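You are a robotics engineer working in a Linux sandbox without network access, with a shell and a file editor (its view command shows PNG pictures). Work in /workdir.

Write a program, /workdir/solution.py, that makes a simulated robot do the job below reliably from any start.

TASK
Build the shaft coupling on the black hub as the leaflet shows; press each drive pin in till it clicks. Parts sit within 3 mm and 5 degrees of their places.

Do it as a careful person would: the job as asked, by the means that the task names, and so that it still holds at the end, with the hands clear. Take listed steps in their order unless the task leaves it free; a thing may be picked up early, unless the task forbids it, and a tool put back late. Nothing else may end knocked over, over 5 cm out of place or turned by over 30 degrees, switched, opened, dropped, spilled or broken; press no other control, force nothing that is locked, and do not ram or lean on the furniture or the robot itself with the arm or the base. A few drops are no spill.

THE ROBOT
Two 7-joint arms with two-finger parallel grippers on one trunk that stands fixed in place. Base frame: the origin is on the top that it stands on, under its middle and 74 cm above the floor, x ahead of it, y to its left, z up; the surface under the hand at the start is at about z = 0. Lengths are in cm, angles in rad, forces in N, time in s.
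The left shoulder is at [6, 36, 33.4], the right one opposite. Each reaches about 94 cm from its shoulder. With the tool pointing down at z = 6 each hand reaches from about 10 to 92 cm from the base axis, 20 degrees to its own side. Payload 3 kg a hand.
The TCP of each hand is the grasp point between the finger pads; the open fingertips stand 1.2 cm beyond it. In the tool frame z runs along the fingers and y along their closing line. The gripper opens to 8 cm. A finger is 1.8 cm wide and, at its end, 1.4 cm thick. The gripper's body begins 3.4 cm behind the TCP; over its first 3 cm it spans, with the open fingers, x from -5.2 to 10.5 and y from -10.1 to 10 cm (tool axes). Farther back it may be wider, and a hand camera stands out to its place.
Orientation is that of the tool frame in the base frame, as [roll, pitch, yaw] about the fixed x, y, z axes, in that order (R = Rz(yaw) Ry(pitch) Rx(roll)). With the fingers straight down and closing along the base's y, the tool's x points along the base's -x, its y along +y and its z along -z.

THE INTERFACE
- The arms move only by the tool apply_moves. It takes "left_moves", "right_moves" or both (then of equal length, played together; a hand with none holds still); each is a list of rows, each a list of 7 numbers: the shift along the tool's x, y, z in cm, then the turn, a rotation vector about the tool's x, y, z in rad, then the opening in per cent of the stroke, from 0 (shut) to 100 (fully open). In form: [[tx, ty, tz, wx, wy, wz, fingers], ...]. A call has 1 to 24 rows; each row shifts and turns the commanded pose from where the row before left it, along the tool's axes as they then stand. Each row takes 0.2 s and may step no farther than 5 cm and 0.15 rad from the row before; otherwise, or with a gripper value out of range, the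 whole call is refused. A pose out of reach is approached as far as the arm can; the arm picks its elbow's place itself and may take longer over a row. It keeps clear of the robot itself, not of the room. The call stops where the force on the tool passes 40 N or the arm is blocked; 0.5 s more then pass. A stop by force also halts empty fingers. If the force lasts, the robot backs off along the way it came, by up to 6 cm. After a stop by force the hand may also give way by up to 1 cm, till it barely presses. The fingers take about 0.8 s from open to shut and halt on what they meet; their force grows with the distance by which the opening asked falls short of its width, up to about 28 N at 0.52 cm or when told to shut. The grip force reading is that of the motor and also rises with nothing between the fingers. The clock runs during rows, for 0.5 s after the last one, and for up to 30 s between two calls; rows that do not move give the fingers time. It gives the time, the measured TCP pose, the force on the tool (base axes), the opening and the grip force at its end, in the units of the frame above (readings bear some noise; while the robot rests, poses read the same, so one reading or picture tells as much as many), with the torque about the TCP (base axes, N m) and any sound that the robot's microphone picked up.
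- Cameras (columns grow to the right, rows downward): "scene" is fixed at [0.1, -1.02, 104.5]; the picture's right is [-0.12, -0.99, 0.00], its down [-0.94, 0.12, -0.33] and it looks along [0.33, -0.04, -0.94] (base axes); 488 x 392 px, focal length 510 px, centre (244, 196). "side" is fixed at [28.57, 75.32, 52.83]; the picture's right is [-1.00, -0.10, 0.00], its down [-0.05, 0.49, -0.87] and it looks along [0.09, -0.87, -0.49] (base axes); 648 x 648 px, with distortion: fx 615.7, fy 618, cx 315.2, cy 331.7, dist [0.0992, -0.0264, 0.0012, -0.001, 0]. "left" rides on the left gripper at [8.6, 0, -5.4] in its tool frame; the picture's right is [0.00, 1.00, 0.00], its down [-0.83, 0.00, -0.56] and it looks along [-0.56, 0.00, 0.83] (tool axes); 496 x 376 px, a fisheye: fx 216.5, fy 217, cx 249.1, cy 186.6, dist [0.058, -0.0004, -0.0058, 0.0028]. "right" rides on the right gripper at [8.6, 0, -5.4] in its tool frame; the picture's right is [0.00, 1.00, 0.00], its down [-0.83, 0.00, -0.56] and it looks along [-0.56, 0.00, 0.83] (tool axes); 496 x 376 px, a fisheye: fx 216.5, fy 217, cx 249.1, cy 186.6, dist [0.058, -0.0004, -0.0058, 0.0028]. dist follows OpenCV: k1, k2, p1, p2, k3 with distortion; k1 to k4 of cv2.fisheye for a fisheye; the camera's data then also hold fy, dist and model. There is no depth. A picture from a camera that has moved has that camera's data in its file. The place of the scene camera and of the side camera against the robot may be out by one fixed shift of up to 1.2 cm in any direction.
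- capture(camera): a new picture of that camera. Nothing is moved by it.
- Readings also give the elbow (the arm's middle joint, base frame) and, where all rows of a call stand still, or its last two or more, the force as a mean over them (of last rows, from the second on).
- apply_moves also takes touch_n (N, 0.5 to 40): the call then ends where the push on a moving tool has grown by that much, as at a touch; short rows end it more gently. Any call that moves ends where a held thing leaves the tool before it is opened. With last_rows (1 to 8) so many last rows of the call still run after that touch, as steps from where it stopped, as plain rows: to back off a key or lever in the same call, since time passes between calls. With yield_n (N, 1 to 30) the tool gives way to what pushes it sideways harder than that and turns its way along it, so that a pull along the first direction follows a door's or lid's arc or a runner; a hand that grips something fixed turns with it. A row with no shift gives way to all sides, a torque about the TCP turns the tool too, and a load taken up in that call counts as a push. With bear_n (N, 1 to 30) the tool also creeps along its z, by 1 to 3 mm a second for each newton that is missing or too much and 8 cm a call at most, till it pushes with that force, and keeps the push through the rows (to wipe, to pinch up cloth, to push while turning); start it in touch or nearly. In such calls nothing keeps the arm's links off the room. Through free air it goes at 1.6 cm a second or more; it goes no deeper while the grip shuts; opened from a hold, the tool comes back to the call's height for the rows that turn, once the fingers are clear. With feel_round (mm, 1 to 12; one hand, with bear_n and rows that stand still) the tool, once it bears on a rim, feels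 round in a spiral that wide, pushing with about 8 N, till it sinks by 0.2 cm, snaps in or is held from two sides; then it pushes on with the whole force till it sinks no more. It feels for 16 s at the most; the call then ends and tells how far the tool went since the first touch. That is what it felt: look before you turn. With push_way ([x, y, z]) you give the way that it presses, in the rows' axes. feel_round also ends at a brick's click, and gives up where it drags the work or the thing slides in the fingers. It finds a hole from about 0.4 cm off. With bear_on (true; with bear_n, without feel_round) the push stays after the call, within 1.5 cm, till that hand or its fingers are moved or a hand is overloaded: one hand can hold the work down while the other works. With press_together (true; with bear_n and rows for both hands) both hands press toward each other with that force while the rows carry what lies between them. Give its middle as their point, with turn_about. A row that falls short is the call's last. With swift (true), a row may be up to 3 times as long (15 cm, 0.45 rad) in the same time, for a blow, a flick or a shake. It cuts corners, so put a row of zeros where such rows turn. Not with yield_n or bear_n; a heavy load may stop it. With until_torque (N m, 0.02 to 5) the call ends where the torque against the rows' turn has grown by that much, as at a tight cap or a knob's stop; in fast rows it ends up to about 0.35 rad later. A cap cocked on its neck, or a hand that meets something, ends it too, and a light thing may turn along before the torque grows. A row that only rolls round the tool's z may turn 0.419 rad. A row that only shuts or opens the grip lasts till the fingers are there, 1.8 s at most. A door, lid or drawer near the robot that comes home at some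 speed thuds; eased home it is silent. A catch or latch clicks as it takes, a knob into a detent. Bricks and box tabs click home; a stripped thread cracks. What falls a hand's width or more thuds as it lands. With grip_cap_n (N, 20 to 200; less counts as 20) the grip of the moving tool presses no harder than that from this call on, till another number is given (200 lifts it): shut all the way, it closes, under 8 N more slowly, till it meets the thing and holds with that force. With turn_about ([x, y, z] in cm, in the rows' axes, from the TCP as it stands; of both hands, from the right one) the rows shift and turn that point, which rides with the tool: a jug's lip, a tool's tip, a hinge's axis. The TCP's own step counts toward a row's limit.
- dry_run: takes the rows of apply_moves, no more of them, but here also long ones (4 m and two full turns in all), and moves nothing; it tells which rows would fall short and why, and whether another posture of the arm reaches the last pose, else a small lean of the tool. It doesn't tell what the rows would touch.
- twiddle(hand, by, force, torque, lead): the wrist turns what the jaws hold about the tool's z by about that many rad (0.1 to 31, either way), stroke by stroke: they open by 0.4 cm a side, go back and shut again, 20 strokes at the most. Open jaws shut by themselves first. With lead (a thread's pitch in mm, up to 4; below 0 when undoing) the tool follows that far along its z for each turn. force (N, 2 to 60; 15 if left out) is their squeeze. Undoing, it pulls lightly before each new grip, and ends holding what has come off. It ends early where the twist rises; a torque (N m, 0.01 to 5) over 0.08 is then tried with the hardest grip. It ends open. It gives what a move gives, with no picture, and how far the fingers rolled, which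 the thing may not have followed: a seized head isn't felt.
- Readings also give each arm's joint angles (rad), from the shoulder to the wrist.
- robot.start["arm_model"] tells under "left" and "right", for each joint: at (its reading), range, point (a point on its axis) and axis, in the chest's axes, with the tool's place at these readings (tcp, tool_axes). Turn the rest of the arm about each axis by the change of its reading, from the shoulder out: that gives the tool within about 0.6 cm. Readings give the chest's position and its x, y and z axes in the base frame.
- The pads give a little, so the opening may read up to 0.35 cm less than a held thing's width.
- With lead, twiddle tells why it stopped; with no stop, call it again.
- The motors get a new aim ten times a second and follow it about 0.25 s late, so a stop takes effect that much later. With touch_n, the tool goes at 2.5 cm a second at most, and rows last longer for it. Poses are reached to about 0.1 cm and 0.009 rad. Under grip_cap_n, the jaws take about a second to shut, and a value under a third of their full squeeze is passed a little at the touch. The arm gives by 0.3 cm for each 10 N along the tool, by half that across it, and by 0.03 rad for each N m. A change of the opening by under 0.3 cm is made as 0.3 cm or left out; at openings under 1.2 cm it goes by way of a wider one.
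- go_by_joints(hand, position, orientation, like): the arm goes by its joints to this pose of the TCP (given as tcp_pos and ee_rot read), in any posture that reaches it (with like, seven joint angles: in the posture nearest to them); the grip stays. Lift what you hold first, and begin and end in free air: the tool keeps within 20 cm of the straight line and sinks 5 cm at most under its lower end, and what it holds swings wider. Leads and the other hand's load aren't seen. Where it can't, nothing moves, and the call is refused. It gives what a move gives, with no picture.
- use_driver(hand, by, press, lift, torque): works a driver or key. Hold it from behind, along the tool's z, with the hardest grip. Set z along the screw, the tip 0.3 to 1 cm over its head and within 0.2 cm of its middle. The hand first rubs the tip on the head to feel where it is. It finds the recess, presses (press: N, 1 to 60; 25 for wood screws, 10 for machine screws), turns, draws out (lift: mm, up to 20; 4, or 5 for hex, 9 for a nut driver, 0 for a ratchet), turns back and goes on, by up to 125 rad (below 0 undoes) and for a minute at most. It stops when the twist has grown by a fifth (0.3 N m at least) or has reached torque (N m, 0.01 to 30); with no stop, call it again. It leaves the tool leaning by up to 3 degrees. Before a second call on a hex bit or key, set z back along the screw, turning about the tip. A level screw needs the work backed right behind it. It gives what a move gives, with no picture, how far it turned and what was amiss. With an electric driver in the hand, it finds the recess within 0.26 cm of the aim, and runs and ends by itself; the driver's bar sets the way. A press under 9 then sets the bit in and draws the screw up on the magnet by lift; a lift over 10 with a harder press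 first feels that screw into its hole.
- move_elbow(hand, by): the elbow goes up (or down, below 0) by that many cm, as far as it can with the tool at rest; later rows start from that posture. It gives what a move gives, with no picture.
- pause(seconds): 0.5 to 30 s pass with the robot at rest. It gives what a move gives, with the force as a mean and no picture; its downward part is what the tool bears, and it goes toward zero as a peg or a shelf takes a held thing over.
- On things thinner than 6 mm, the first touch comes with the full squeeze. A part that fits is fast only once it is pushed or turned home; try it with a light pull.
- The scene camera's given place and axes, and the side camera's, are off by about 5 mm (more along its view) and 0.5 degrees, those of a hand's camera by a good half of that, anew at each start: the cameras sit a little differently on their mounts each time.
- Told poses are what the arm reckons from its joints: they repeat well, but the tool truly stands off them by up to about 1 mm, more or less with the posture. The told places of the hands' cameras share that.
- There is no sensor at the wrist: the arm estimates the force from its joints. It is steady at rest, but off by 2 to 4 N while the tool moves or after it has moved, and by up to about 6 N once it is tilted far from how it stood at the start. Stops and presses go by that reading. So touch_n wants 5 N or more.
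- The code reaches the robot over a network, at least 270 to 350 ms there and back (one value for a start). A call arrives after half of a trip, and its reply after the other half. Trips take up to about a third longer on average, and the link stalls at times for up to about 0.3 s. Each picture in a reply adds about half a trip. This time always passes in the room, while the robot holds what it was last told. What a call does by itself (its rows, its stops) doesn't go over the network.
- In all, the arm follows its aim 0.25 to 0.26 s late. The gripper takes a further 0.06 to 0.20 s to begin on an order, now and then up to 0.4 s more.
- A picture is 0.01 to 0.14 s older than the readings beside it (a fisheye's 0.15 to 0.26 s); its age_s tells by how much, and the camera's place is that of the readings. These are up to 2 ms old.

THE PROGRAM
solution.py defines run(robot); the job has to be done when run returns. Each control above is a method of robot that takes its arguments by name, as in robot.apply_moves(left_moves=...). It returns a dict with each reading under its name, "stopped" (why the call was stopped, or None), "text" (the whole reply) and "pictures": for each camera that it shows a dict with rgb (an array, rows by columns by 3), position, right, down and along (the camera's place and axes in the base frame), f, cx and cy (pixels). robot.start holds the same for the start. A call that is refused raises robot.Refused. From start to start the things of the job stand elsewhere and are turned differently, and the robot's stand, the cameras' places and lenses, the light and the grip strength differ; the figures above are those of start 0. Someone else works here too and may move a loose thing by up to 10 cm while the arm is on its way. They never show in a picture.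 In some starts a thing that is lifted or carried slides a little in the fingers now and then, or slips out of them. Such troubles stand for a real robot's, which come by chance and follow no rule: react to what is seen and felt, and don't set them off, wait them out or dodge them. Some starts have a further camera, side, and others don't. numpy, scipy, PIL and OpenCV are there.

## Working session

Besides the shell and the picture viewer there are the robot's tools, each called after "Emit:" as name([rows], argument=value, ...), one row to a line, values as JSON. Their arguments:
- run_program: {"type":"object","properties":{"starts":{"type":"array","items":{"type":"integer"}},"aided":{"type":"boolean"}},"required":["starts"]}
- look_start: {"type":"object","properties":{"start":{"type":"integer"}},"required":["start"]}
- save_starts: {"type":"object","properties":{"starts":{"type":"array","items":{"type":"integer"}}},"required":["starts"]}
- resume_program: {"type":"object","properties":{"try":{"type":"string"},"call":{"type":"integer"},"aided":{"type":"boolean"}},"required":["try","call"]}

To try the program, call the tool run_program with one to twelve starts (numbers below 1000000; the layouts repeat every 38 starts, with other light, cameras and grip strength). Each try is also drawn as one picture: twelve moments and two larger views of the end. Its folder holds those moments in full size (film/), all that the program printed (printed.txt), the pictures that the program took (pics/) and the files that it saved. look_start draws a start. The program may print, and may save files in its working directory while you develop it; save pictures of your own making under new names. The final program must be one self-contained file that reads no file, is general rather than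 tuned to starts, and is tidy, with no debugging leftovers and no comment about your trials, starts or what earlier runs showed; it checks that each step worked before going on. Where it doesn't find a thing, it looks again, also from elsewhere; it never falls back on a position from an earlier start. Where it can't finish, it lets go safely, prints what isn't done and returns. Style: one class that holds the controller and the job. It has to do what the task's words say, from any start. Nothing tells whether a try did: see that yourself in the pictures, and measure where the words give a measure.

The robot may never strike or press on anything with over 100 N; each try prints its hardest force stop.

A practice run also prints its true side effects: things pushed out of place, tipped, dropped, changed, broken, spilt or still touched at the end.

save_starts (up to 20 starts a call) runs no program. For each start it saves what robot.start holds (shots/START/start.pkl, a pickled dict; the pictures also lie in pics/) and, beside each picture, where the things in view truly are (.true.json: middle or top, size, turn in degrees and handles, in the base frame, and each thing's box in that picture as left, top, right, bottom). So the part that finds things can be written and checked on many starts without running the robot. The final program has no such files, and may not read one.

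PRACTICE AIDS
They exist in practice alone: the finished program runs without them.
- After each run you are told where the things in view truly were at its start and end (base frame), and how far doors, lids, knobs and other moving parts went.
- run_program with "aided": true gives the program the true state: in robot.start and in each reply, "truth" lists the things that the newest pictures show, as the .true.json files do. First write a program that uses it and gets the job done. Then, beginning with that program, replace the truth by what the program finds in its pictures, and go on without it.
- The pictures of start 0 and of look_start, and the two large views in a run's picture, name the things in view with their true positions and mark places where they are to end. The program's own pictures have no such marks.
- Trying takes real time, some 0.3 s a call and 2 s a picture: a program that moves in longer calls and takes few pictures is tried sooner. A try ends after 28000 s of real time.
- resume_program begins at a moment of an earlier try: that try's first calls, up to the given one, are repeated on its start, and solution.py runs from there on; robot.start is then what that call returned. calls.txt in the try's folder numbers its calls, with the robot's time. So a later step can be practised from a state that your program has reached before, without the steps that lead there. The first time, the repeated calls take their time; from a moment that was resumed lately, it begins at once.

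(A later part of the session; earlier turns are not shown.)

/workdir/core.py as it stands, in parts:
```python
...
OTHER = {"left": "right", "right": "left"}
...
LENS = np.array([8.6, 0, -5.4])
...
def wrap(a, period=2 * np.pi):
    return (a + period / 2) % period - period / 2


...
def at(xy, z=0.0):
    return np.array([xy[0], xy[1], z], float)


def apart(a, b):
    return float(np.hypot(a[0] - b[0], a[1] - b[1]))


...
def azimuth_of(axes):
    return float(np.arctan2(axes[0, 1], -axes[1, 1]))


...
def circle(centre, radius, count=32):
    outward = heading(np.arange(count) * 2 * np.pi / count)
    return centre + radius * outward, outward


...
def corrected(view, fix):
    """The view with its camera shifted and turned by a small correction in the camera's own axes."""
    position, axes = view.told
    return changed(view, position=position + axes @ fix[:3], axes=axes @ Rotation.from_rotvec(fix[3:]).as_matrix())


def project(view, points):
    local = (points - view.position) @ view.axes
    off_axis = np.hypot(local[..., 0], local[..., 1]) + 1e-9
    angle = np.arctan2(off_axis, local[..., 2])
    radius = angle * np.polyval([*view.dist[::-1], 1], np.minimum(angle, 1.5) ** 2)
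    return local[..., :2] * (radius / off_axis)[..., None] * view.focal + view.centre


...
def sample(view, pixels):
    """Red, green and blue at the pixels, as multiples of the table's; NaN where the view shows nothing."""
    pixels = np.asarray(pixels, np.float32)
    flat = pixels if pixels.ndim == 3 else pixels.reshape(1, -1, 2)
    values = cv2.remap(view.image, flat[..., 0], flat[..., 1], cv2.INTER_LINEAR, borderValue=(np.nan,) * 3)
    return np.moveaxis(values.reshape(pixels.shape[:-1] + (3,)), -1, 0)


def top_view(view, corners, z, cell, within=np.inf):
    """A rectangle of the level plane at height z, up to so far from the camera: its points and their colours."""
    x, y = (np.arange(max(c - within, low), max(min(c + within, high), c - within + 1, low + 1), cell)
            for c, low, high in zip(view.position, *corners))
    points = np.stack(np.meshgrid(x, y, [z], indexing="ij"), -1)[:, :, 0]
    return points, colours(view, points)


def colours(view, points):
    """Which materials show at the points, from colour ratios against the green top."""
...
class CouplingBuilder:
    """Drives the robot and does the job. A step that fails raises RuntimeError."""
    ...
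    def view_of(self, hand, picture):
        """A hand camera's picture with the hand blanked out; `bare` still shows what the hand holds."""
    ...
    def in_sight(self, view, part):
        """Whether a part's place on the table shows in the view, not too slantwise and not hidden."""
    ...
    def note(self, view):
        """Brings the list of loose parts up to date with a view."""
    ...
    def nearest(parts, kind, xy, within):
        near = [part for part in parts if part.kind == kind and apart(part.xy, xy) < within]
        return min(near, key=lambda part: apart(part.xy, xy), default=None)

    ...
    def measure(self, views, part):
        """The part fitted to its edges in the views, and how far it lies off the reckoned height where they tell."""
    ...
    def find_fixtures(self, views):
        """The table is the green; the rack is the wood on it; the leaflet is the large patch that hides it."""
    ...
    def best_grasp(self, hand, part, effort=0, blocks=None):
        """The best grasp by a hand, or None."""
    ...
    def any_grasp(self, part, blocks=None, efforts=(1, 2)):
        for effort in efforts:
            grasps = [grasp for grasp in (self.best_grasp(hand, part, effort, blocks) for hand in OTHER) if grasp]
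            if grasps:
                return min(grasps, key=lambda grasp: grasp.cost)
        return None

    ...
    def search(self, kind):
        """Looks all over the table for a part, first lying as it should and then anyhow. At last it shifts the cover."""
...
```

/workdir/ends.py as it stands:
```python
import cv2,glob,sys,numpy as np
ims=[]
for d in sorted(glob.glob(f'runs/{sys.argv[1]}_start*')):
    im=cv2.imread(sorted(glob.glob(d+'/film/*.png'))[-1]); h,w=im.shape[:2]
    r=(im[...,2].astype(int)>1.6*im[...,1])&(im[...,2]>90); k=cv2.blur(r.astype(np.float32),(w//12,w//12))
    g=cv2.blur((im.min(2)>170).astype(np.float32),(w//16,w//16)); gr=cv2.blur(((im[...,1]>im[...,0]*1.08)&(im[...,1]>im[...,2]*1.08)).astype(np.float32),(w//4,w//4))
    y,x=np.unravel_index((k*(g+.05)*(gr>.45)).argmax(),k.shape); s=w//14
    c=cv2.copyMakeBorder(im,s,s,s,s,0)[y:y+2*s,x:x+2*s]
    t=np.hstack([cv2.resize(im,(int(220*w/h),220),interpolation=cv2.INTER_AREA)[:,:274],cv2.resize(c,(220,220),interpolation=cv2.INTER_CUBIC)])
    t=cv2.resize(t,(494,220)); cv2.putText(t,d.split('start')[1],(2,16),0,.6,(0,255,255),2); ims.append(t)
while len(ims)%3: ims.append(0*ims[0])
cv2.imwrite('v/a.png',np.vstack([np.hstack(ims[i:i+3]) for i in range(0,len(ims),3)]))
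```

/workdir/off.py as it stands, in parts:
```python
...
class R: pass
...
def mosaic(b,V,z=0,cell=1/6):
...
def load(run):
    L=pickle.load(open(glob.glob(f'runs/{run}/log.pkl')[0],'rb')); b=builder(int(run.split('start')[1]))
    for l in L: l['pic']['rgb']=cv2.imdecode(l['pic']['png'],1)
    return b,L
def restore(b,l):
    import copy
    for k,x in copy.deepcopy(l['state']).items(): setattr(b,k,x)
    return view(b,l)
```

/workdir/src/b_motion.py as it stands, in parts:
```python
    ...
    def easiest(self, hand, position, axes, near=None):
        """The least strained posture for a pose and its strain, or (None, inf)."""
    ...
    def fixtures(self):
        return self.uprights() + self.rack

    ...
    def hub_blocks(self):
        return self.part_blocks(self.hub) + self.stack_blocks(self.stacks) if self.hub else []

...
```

View /workdir/runs/028_start135/film.png

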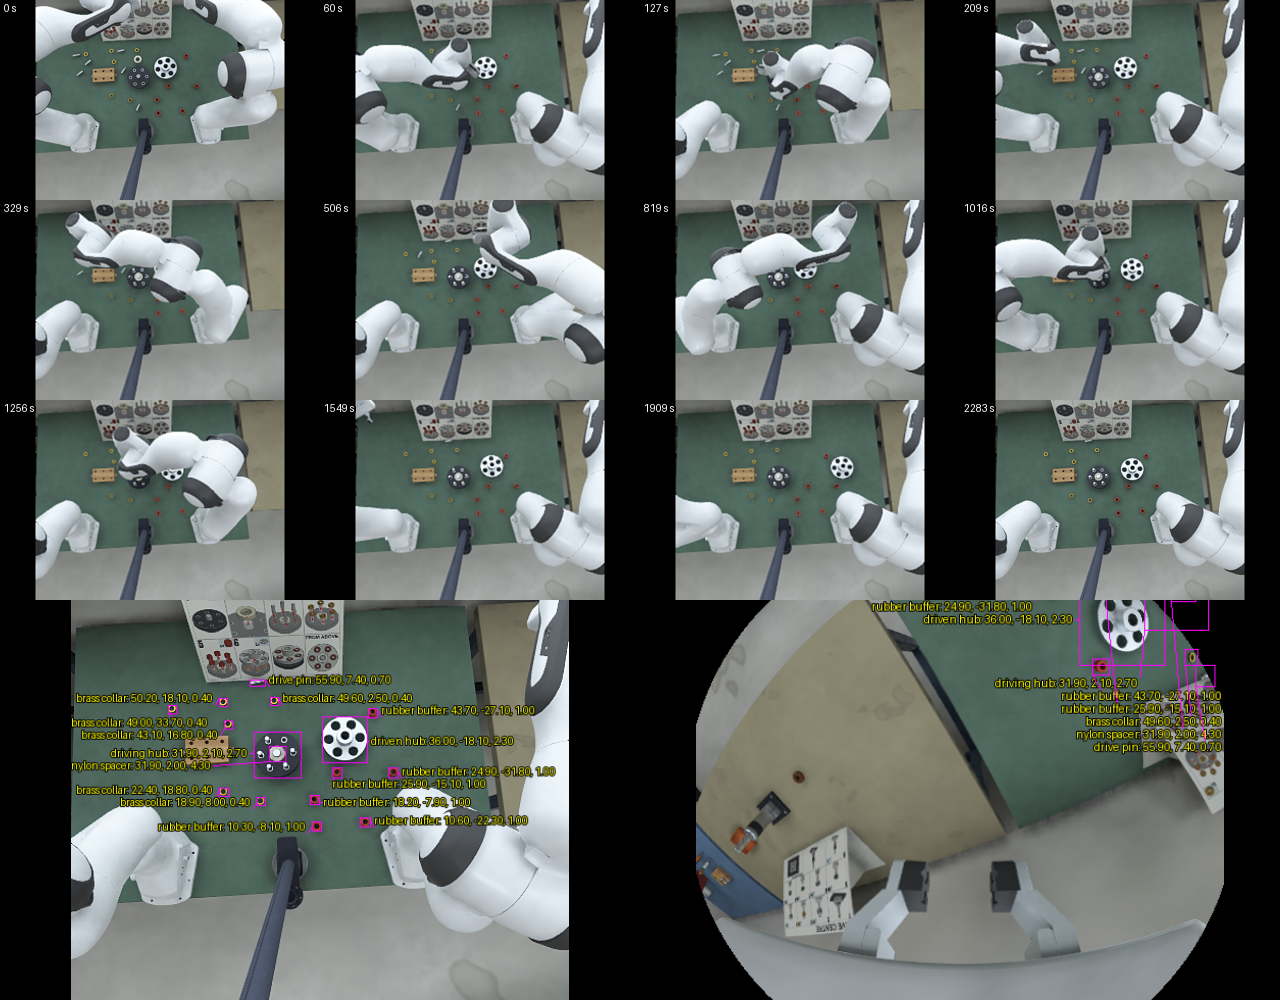

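```bash
cd /workdir && python3 - <<'E'
import json,glob,numpy as np,cv2,core
T=[l.split()[1] for l in open('runs/028_start135/calls.txt') if 'capture' in l]
fs=[f for f in sorted(glob.glob('runs/028_start135/pics/*.json')) if '/000_' not in f]
fs.sort(key=lambda f:int(f.split('/')[-1].split('_')[0]))
print(len(T),len(fs))
P=np.array([55.9,7.4,.7]); ims=[]
for t,f in zip(T,fs):
    d=json.load(open(f)); p=np.array(d['position']); A=np.array([d['right'],d['down'],d['along']]).T
    if np.hypot(*(p-P)[:2])<22 and float(t)<1000:
        v=core.Record(position=p,axes=A,dist=np.array(d['dist']),focal=np.array([d['f'],d['fy']]),centre=np.array([d['cx'],d['cy']]))
        c=core.project(v,P); im=cv2.imread(f[:-5]+'.png'); s=int(2100/np.linalg.norm(p-P))
        if not(10<c[0]<486 and 10<c[1]<330): continue
        im=cv2.copyMakeBorder(im,400,400,400,400,0); x,y=(c+400).astype(int)
        im=cv2.resize(im[y-s:y+s,x-s:x+s],(210,210),interpolation=cv2.INTER_CUBIC); cv2.putText(im,t+' '+f.split('/')[-1][:5]+str(p.round().astype(int)),(2,12),0,.4,(0,255,255),1); ims.append(im)
ims=ims[:28]
while len(ims)%7: ims.append(0*ims[0])
cv2.imwrite('v/b.png',np.vstack([np.hstack(ims[i:i+7]) for i in range(0,len(ims),7)]))
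E
```

```text
371 371
```

View /workdir/v/b.png

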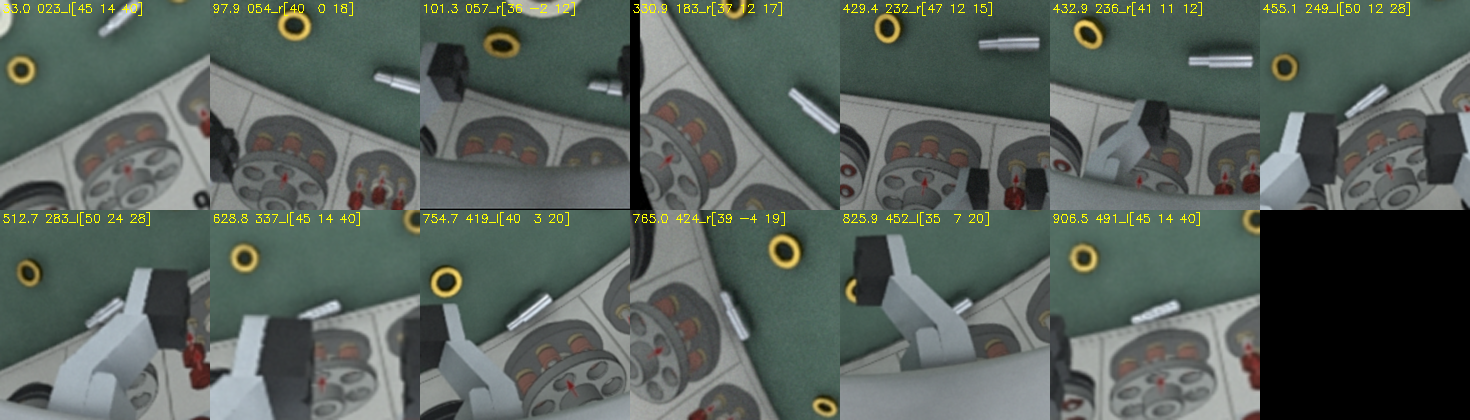

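Emit:
save_starts(starts=[135])

```text
shots/135: start.pkl, pics/000_scene.true.json, pics/000_right.true.json, pics/000_left.true.json, pics/000_side.true.json
```

```bash
cd /workdir && awk '$2>420 && $2<520 {printf "%s:%s:%s ", $1,$2,substr($4,1,3)}' runs/028_start135/calls.txt; echo; cat shots/135/pics/000_scene.true.json | python3 -c "
import json,sys
for t in json.load(sys.stdin): 
    if 'collar' not in str(t) and 'buffer' not in str(t): print(str(t)[:260])"; python3 - <<'E'
import cv2,numpy as np
fs=['232_right','236_right','249_left','419_left','424_right','491_left']
ims=[cv2.imread(f'runs/028_start135/pics/{f}.png') for f in fs]
for i,f in zip(ims,fs): cv2.putText(i,f,(2,16),0,.6,(0,255,255),2)
cv2.imwrite('v/b.png',np.vstack([np.hstack(ims[:3]),np.hstack(ims[3:])]))
E
```

```text
188:420.2:app 189:421.4:app 190:427.9:go_ 191:429.1:go_ 192:429.4:cap 193:431.2:app 194:432.6:go_ 195:432.9:cap 196:436.3:app 197:437.5:app 198:439.0:app 199:440.4:app 200:441.9:pau 201:443.4:pau 202:444.9:pau 203:446.5:app 204:448.1:app 205:451.6:go_ 206:454.7:go_ 207:455.1:cap 208:457.5:go_ 209:457.8:cap 210:460.1:go_ 211:460.4:cap 212:462.4:go_ 213:462.8:cap 214:466.5:go_ 215:470.3:go_ 216:470.6:cap 217:474.6:go_ 218:474.9:cap 219:479.4:go_ 220:481.4:go_ 221:483.2:go_ 222:483.5:cap 223:485.2:app 224:486.8:go_ 225:487.2:cap 226:490.5:app 227:491.7:app 228:493.3:app 229:495.1:app 230:497.7:go_ 231:499.2:pau 232:500.8:pau 233:502.3:pau 234:506.2:go_ 235:509.0:go_ 236:512.3:go_ 237:512.7:cap 238:516.0:go_ 239:516.4:cap 240:518.9:go_ 241:519.2:cap 
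time_s
things
```

View /workdir/v/b.png

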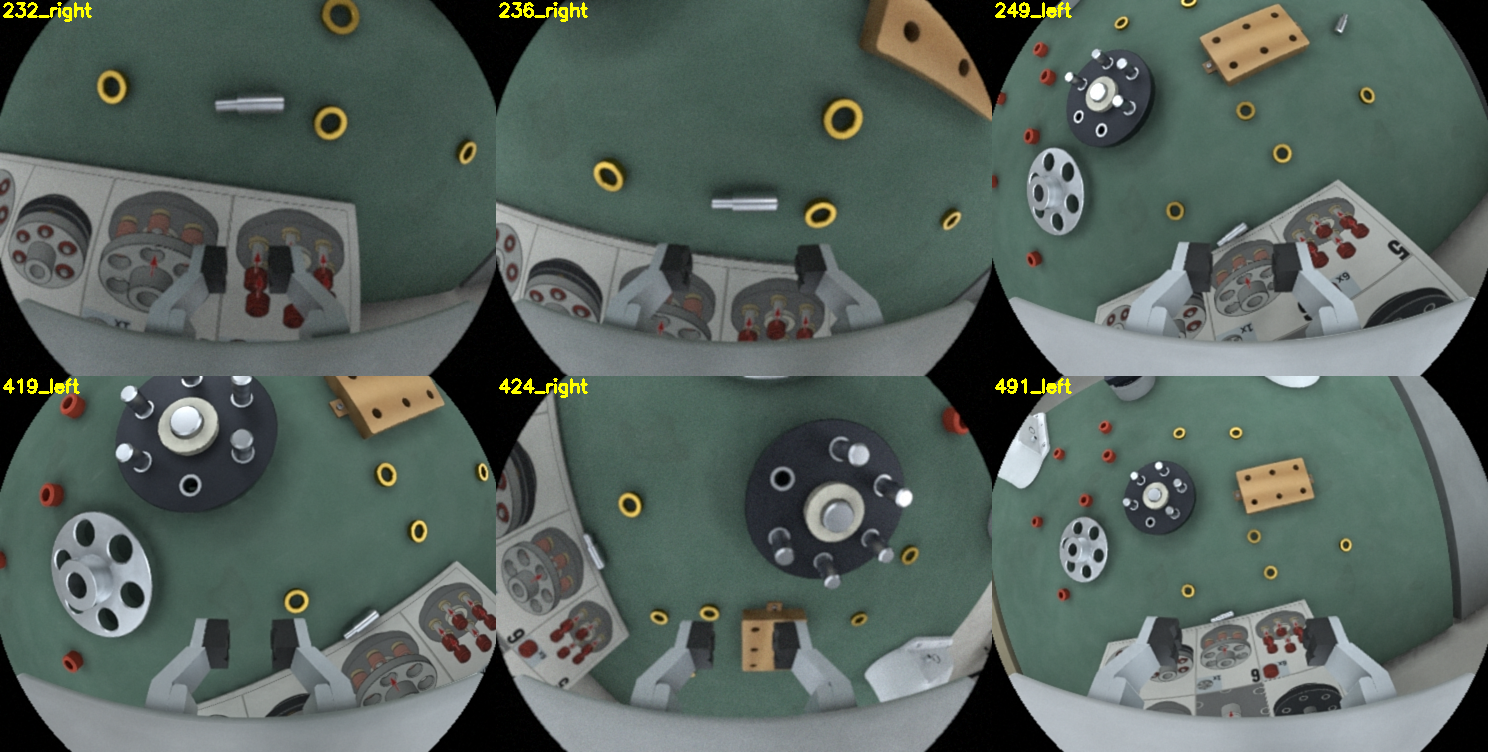

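```bash
cd /workdir && cat > t6.py <<'E'
from off import *
import re
for d in sorted(glob.glob('runs/02[1-7]_start*')):
    try: lines=open(d+'/out.txt').read().splitlines()
    except FileNotFoundError: continue
    L=None
    for i,l in enumerate(lines):
        if 'pick/grip/close_on/set_fingers' in l and 'close_on' not in lines[i-1]:
            m=[x for x in lines[i-8:i] if ' m pin 2' in x or ' m pin 1' in x]
            w=float(re.search(r' w ([\d.]+)',l).group(1))
            if L is None: L=pickle.load(open(d+'/log.pkl','rb'))
            n=int(l.split()[0]); e=[x for x in L if x['n']<n][-1]; p,ax=e['pose']
            if not(5.1<e['opening']<5.35 or 5.85<e['opening']<6.07) or not m: continue
            pin=np.array([float(x) for x in re.search(r'\[(.*?)\]',m[-1]).group(1).split()]); yaw=float(m[-1].split(']')[1].split()[0])
            pos=np.array(eval(re.search(r'\[.*?\]',l).group(0)))
            loc=ax.T@(at(pin,.7)-pos)
            nxt=[re.search(r' w ([\d.]+ [\d.]+)',x).group(1) for x in lines[i:i+3] if ' w ' in x]
            bad=any('TROUBLE' in x for x in lines[i:i+9])
            print(d[5:],n,'tilt',round(np.arcsin(ax[2,0]),2),'z',pos[2],'pin in tool',loc.round(2),'skew',round(wrap(azimuth_of(ax)-yaw-np.pi/2,np.pi),2),nxt,'BAD' if bad else '')
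E
python3 t6.py
```

```text
021_start23 280 tilt -0.0 z 1.47 pin in tool [-0.38 -0.04  0.77] skew 1.57 ['1.27 39.1', '1.27 39.0', '1.27 39.4'] 
021_start24 268 tilt -0.0 z 1.43 pin in tool [ 0.02 -0.03  0.73] skew -0.0 ['4.41 43.9', '4.41 43.8', '4.41 44.4'] 
022_start28 357 tilt -0.0 z 1.38 pin in tool [-0.32 -0.01  0.68] skew -1.56 ['1.25 41.7', '1.25 41.6', '1.25 42.3'] 
023_start47 255 tilt 0.0 z 1.41 pin in tool [ 0.03 -0.05  0.71] skew 0.01 ['4.4 30.4', '4.4 30.5', '4.4 30.7'] 
023_start56 94 tilt 0.0 z 1.39 pin in tool [ 0.04 -0.03  0.69] skew 0.01 ['4.43 24.4', '4.43 23.6', '4.43 24.2'] 
023_start56 159 tilt -0.0 z 1.43 pin in tool [-0.58  0.01  0.73] skew -0.03 ['4.43 24.1', '4.43 23.6', '4.43 23.8'] 
023_start56 210 tilt -0.25 z 1.57 pin in tool [0.23 0.02 0.84] skew 0.0 ['4.43 24.3', '0.0 16.8'] BAD
023_start56 317 tilt 0.25 z 1.62 pin in tool [-0.21  0.06  0.89] skew -0.02 ['4.43 23.7', '4.43 23.3', '4.41 23.7'] 
023_start71 208 tilt -0.0 z 1.4 pin in tool [ 0.55 -0.02  0.7 ] skew -0.0 ['4.45 28.5', '4.45 29.1', '4.45 29.1'] 
023_start71 251 tilt -0.0 z 1.44 pin in tool [0.52 0.06 0.74] skew -0.03 ['4.41 29.1', '4.41 29.5', '4.41 29.1'] 
023_start72 225 tilt 0.5 z 1.64 pin in tool [0.04 0.   1.1 ] skew 0.01 ['4.42 24.5', '4.42 24.6', '4.42 24.6'] 
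023_start72 311 tilt 0.65 z 1.71 pin in tool [-0.19 -0.    1.13] skew 0.01 ['4.42 24.4', '1.91 0.1'] BAD
023_start72 325 tilt 0.65 z 1.7 pin in tool [-0.61  0.04  0.79] skew -0.0 ['4.44 25.3', '4.44 24.7', '4.44 24.9'] 
023_start73 215 tilt 0.25 z 1.6 pin in tool [0.62 0.11 1.09] skew 0.3 ['1.26 38.4'] BAD
023_start73 278 tilt 0.5 z 1.6 pin in tool [-0.43  0.02  0.79] skew -0.01 ['4.41 38.2', '4.41 37.9', '4.41 38.3'] 
023_start73 323 tilt 0.0 z 1.41 pin in tool [-0.    0.02  0.71] skew -0.02 ['0.0 29.7'] BAD
023_start74 231 tilt 0.25 z 1.57 pin in tool [-0.2  -0.02  0.85] skew 0.01 ['4.44 23.1', '4.44 23.4', '4.44 23.0'] 
023_start75 285 tilt 0.0 z 1.41 pin in tool [ 0.05 -0.04  0.71] skew -0.01 ['4.4 42.5', '4.4 43.4', '4.4 42.7'] 
023_start75 329 tilt -0.0 z 1.47 pin in tool [-0.46  0.08  0.77] skew -0.01 ['4.4 43.1', '4.4 42.7', '4.4 42.4'] 
024_start100 276 tilt -0.0 z 1.44 pin in tool [-0.04  0.04  0.74] skew -0.01 ['4.6 0.0', '4.45 17.7', '4.45 17.6'] 
024_start101 204 tilt -0.0 z 1.42 pin in tool [-0.54 -0.02  0.72] skew -0.01 ['4.59 0.0', '4.43 19.6', '4.43 19.3'] 
024_start102 162 tilt -0.0 z 1.44 pin in tool [0.05 0.03 0.74] skew -0.01 ['4.68 0.1', '4.44 24.3', '4.44 24.7'] 
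024_start102 252 tilt 0.0 z 1.39 pin in tool [0.06 0.01 0.69] skew -0.01 ['4.62 0.1', '4.44 21.6', '4.44 22.3'] 
024_start103 48 tilt 0.0 z 1.39 pin in tool [ 0.84 -0.    0.69] skew 0.3 ['4.6 0.0', '4.03 1.0'] BAD
024_start103 280 tilt 0.0 z 1.44 pin in tool [-0.46 -0.05  0.74] skew 0.29 ['4.6 0.1', '4.44 21.0', '4.44 21.0'] 
024_start106 156 tilt 0.66 z 1.72 pin in tool [-0.11  0.01  1.2 ] skew 0.01 ['4.68 0.0', '4.41 23.9', '4.41 24.8'] 
024_start109 222 tilt -0.0 z 1.45 pin in tool [ 0.56 -0.01  0.75] skew 0.03 ['4.71 0.0', '4.45 20.2', '4.45 19.1'] 
024_start110 154 tilt 0.5 z 1.68 pin in tool [-0.44 -0.07  0.88] skew 0.01 ['4.69 0.3', '4.42 24.3', '4.42 23.9'] 
024_start111 199 tilt 0.5 z 1.65 pin in tool [-0.46  0.07  0.83] skew 0.0 ['4.68 0.1', '4.45 17.7', '4.45 17.4'] 
027_start124 250 tilt -0.01 z 1.4 pin in tool [-0.56  0.1   0.7 ] skew 0.01 ['4.69 0.0', '4.46 19.6', '4.46 20.5'] 
027_start132 96 tilt -0.0 z 1.43 pin in tool [0.03 0.03 0.73] skew -0.01 ['4.6 0.0', '4.44 17.9', '4.44 18.0'] 
027_start132 143 tilt -0.0 z 1.41 pin in tool [-0.54 -0.03  0.71] skew -0.0 ['4.62 0.0', '4.44 18.2', '4.44 17.8'] 
027_start132 191 tilt -0.25 z 1.59 pin in tool [ 0.12 -0.    0.89] skew 0.0 ['4.62 0.0', '4.44 18.0', '4.44 18.0'] 
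027_start133 216 tilt 0.0 z 1.43 pin in tool [-0.58 -0.    0.73] skew -0.0 ['4.67 0.0', '4.44 21.0', '4.44 21.5'] 
027_start133 302 tilt -0.0 z 1.45 pin in tool [-0.01 -0.01  0.75] skew -0.0 ['4.6 0.1', '4.44 21.7', '4.44 21.1'] 
027_start134 187 tilt 0.25 z 1.64 pin in tool [0.68 0.02 1.14] skew -0.3 ['4.69 0.1', '4.0 0.0'] BAD
027_start134 209 tilt 0.65 z 1.65 pin in tool [ 0.06 -0.02  1.24] skew -0.15 ['4.69 0.0', '4.39 27.1', '4.39 26.9'] 
027_start153 211 tilt -0.0 z 1.42 pin in tool [-0.03  0.02  0.72] skew -0.0 ['4.67 0.0', '4.45 21.1', '4.45 20.5'] 
```

```bash
cd /workdir && cat > t7.py <<'E'
from off import *
import json
CAM=np.array([[0,1,0],[-.83,0,-.56],[-.56,0,.83]]).T
def setarm(b,hand,p,ax,q=None):
    q=b.easiest(hand,p,ax)[0] if q is None else q
    b.reading=dict(b.reading); b.reading[hand+'_tcp_pos']=p; b.reading[hand+'_ee_rot']=Rotation.from_matrix(ax).as_euler('xyz'); b.reading[hand+'_joint angles']=q; b.arms[hand].aim=(p,ax)
def vw(b,run,name,width=8.):
    d=json.load(open(f'runs/{run}/pics/{name}.json')); d['rgb']=cv2.imread(f'runs/{run}/pics/{name}.png')[...,::-1]
    A=np.array([d['right'],d['down'],d['along']]).T; ax=Rotation.from_matrix(A@np.linalg.inv(CAM)).as_matrix(); p=d['position']-ax@LENS
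    h=name.split('_')[1]; setarm(b,h,p,ax); b.reading[h+'_width']=width; return b.view_of(h,d)
def names(run):
    return sorted((f.split('/')[-1][:-5] for f in glob.glob(f'runs/{run}/pics/*.json') if '/000_' not in f),key=lambda f:int(f.split('_')[0]))
if __name__=='__main__':
    run='028_start135'
    r=R(); r.start=pickle.load(open('shots/135/start.pkl','rb')); b=CouplingBuilder(r)
    V=[vw(b,run,n) for n in names(run)[:8]]; b.find_fixtures(V); print(b.leaflet,b.table)
    v=vw(b,run,'236_right'); p,ax=v.tool; print('tilt',np.arcsin(ax[2,0]),'final',p+5.5*ax[:,2],ax.T@([49.9,12.3,.7]-(p+5.5*ax[:,2])))
    b.parts=[]; im=mosaic(b,V,cell=1/8); cv2.imwrite('v/b.png',im[:300])
E
python3 t7.py; python3 - <<'E'
import sys; sys.path.insert(0,'/workdir')
from off import *
for d in sorted(glob.glob('/workdir/runs/02[47]_start*')):
    L=pickle.load(open(d+'/log.pkl','rb')); s=L[-1]['state']; print(d[-8:],np.round(s['leaflet'][0]-20,2),np.round(s['leaflet'][1],1),np.round(s['leaflet'][4],1),s['table'].ravel())
E
```

```text
[np.float64(76.0), np.float64(1.875), 0.0, 20, np.float64(21.375), 0.0, -9.0, 27.0, 0.5] [[ -8.   -60.25]
 [ 77.25  64.25]]
tilt 6.917880356582805e-05 final [49.224 12.118  1.409] [-0.697  0.06   0.709]
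start100 56.5 14.1 21.4 [ -7.75 -50.    77.5   74.  ]
start101 56.75 -8.1 21.6 [ -7.75 -69.75  77.5   54.5 ]
start102 56.75 -7.6 21.6 [ -8.   -69.75  77.5   54.5 ]
start103 51.5 7.1 21.4 [-12.5 -55.   72.5  69. ]
start104 45.25 3.8 21.5 [-17.5  -59.75  67.75  64.  ]
start105 56.75 2.1 21.4 [ -7.75 -59.75  77.5   64.  ]
start106 56.0 2.9 21.4 [ -7.75 -59.75  77.5   64.  ]
start107 51.75 -2.9 21.6 [-12.25 -64.75  72.75  59.  ]
start108 56.75 2.1 21.9 [ -7.5  -59.75  77.25  64.5 ]
start109 56.75 1.9 21.4 [ -7.5  -60.    77.5   63.75]
start110 56.75 12.1 21.6 [ -7.5  -50.    77.5   74.25]
start111 51.75 -3.0 21.5 [-12.5  -64.5   72.5   59.25]
start124 57.0 2.2 21.5 [ -7.25 -59.5   77.75  64.25]
start125 51.5 2.0 21.5 [-13.   -59.75  72.5   64.5 ]
start126 56.75 12.2 21.5 [ -7.75 -50.    77.5   74.5 ]
start127 51.75 7.0 21.5 [-12.25 -55.25  72.75  68.75]
start128 56.75 -3.2 21.5 [ -7.75 -65.    77.5   59.25]
start129 56.75 2.0 21.5 [ -7.75 -60.    77.5   64.  ]
start130 56.25 -6.9 21.6 [ -7.75 -64.5   77.25  59.5 ]
start131 56.25 5.8 21.8 [ -7.25 -59.75  77.5   64.  ]
start132 54.0 0.5 21.5 [ -7.25 -60.    77.75  64.25]
start133 49.75 -2.0 21.5 [-12.5  -64.75  72.5   59.5 ]
start134 57.0 -7.9 21.6 [ -7.5  -69.75  77.75  54.25]
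start153 50.5 14.5 21.5 [-12.5  -50.    72.75  74.  ]
```

View /workdir/v/b.png

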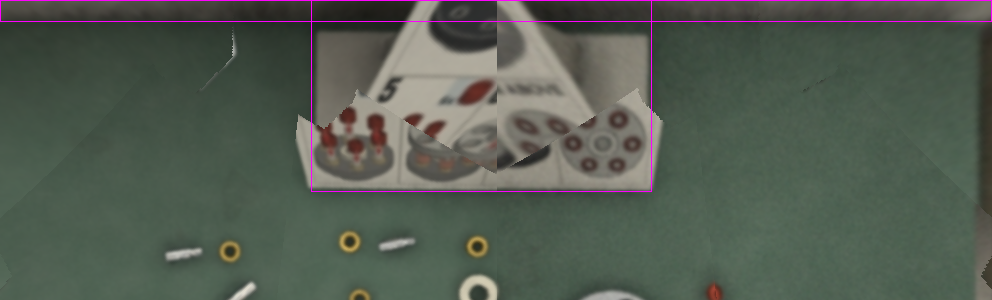

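```bash
cd /workdir && cat > t8.py <<'E'
from t7 import *
run='028_start135'
r=R(); r.start=pickle.load(open('shots/135/start.pkl','rb')); b=CouplingBuilder(r)
V=[vw(b,run,n) for n in names(run)[:8]]; b.find_fixtures(V); b.find_hub=None
b.hub=Record(kind='hub',xy=np.array([31.9,2.1]),yaw=np.radians(-89)); b.stacks=[['pin']]*4+[[]]*2+[['spacer']]
for v in V: b.note(v)
b.parts=[p for p in b.parts if p.kind not in('pin','spacer')]
b.note(vw(b,run,'232_right',3))
pin=b.nearest(b.parts,'pin',(50,12),3)
E
cat > t9.py <<'E'
from t8 import *
print(pin)
for e in (1,2):
    for h in OTHER: print(e,h,b.best_grasp(h,pin,e))
print('no collars',b.any_grasp(pin,b.fixtures()+b.hub_blocks()))
E
python3 t9.py
```

```text
namespace(kind='pin', xy=array([49.702, 12.176]), yaw=np.float64(4.885066054859999), rise=np.float64(2.2419904516894998e-05), fit=np.float64(1.0500483246534937), range=np.float64(15.24752563633374))
1 left namespace(hand='left', turn=-1.5707963267948966, tilt=0.0, width=4.5, opening=5.2, room=0.5, offset=array([ 0.  , -0.55,  1.37]), cost=np.float64(5.5066607837700134))
1 right namespace(hand='right', turn=-1.5707963267948966, tilt=0.0, width=4.5, opening=5.2, room=0.5, offset=array([ 0.  , -0.55,  1.37]), cost=np.float64(5.508138039512856))
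2 left namespace(hand='left', turn=-1.2707963267948965, tilt=0.0, width=4.5, opening=6.0, room=0.15, offset=array([ 0.  , -0.  ,  1.37]), cost=np.float64(2.7514995737806376))
2 right namespace(hand='right', turn=-1.2707963267948965, tilt=0.0, width=4.5, opening=6.0, room=0.15, offset=array([ 0.  , -0.  ,  1.37]), cost=np.float64(2.75298718056391))
no collars namespace(hand='left', turn=-1.5707963267948966, tilt=0.0, width=4.5, opening=6.0, room=0.5, offset=array([ 0.  , -0.  ,  1.37]), cost=np.float64(2.0009716897407785))
```

```bash
cd /workdir && cat > t9.py <<'E'
from t8 import *
P=np.array([55.9,7.4,.7]); ims=[]
for n in names(run):
    if int(n.split('_')[0])<240: continue
    d=json.load(open(f'runs/{run}/pics/{n}.json'))
    if apart(d['position'],P)>1.25*d['position'][2]: continue
    v=vw(b,run,n,8.)
    if not colours(v,circle(P,2.,12)[0]).shown.all(): continue
    m=b.measure([v],Record(kind='pin',xy=P[:2]+[-.2,.2],yaw=np.pi/2))
    if len(ims)<16:
        print(n,v.position.round(),m.xy,round(wrap(m.yaw),2),round(m.fit,2),b.in_sight(v,m))
        pts,seen=top_view(v,[(52,1),(59,14)],0.8,1/14)
        c=np.moveaxis(sample(v,project(v,pts)),0,-1); im=np.clip(np.nan_to_num(c)*[80,98,83],0,255).astype(np.uint8)[...,::-1]
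        k=np.dstack([seen.pale,seen.table,seen.dark]).astype(np.uint8)*200
        im=np.vstack([im[::-1],k[::-1]]).copy(); cv2.putText(im,n,(2,12),0,.4,(0,255,255),1); ims.append(im)
while len(ims)%8: ims.append(0*ims[0])
cv2.imwrite('v/b.png',np.vstack([np.hstack(ims[i:i+8]) for i in range(0,len(ims),8)]))
E
python3 t9.py
```

```text
249_left [50. 12. 28.] [55.554  7.441] -1.47 0.65 True
327_right [ 48. -40.  40.] [55.499  8.04 ] 1.73 0.66 True
337_left [45. 14. 40.] [55.419  7.629] -1.48 0.61 True
339_left [48. 40. 40.] [55.35   7.168] 1.81 0.82 True
341_left [28. 42. 40.] [55.412  7.454] 1.79 0.78 True
410_left [62. 34. 32.] [55.536  6.999] 1.84 0.81 True
424_right [39. -4. 19.] [56.044  7.346] -1.56 0.6 True
438_left [33.  3. 19.] [55.881  7.952] -1.55 0.63 False
457_right [34.  1. 19.] [55.958  7.994] 1.76 0.59 False
482_right [ 48. -40.  40.] [55.62  7.15] -1.49 0.7 True
491_left [45. 14. 40.] [55.462  7.273] -1.48 0.64 True
493_left [48. 40. 40.] [55.283  7.202] 1.79 0.71 True
496_left [28. 42. 40.] [55.438  7.448] 1.73 0.69 True
544_left [62. 34. 32.] [55.568  7.103] 1.85 0.82 True
553_left [40.  1. 20.] [55.821  7.977] 1.83 0.64 True
556_left [35.  8. 19.] [55.706  7.958] -1.51 0.59 True
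```

View /workdir/v/b.png

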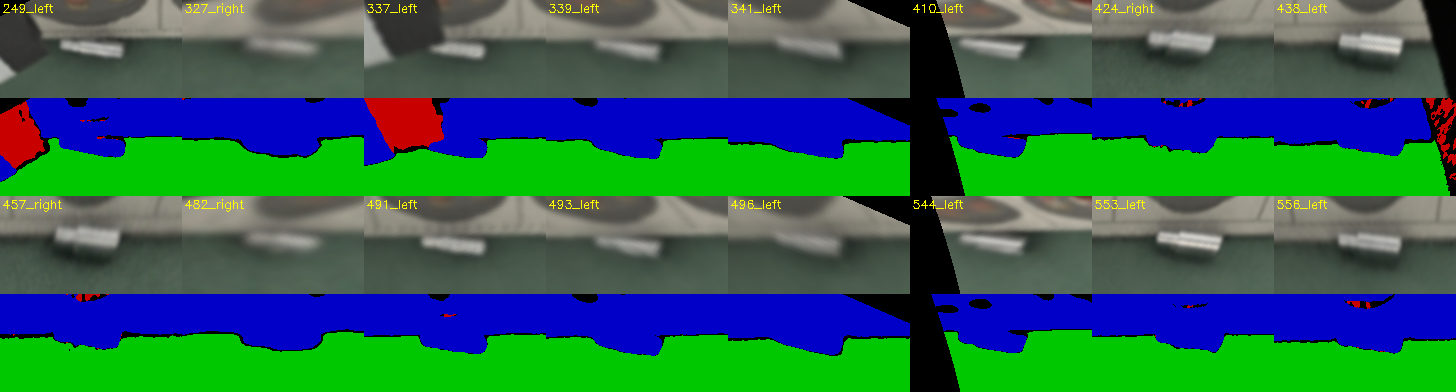

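```bash
cd /workdir && cat > t10.py <<'E'
from off import *
for run in ['027_start124','027_start130','027_start133','027_start153','024_start104','024_start106']:
    b,L=load(run); st=L[-1]['state']; V=[]
    for l in L:
        v=restore(b,l); v=corrected(v,st['arms'][l['hand']].lens_fix); V.append(v)
    lf=st['leaflet']; x0=lf[0]-20
    y,z=np.meshgrid(np.arange(lf[1]-18,lf[1]+18,.25),np.arange(2,12,.25))
    def err(f,lean):
        P=np.dstack([f+lean*z,y,z]); S=np.array([sample(v,project(v,P))[1] for v in W]); S/=np.nanmean(S,(1,2),keepdims=True)
        return np.nanmean(np.nanstd(S,0)[np.isfinite(S).sum(0)>3])
    P=np.dstack([x0+.5+.5*z,y,z]); W=[v for v in V if np.isfinite(sample(v,project(v,P))[1]).mean()>.6][:14]
    import warnings; warnings.simplefilter('ignore')
    from scipy.optimize import minimize
    r=minimize(lambda q:err(*q),[x0+.5,.5],method='Nelder-Mead',options=dict(initial_simplex=[[x0+.5,.5],[x0+1,.5],[x0+.5,.6]],xatol=.01,fatol=1e-4))
    print(run,len(W),'model',x0,'foot',r.x,round(r.fun,3))
E
python3 t10.py
```

```text
027_start124 2 model 57.0 foot [57.5  0.5] nan
027_start130 3 model 56.25 foot [56.75  0.5 ] nan
027_start133 5 model 49.75 foot [50.139  0.584] 0.105
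027_start153 5 model 50.5 foot [50.707  0.585] 0.184
024_start104 6 model 45.25 foot [45.267  0.602] 0.095
024_start106 3 model 56.0 foot [56.5  0.5] nan
```

```bash
cd /workdir && ls && cmp solution.py solution_f2.py && echo same && wc -l solution.py && python3 ends.py 028
```

```text
base.py
base2.py
build.sh
cam.py
core.py
e1.py
e2.py
ed.py
ends.py
ev.sh
exp.py
exp_build.py
exp_drop.py
final.sh
fix3.npy
k0.py
kin.py
lay.py
layouts.pkl
meas.py
moved.py
off.py
p.py
pics
probe.pkl
proxy.py
racks.py
runs
sh.sh
shots
show.sh
slides.py
solution.py
solution_f1.py
solution_f2.py
src
src_v1
src_v2
src_v3
src_v4
src_v5
src_v6
src_v7
st.py
start0
t.py
t10.py
t2.py
t3.py
t4.py
t5.py
t6.py
t7.py
t8.py
t9.py
tools.py
tr.sh
v
same
1568 solution.py
```

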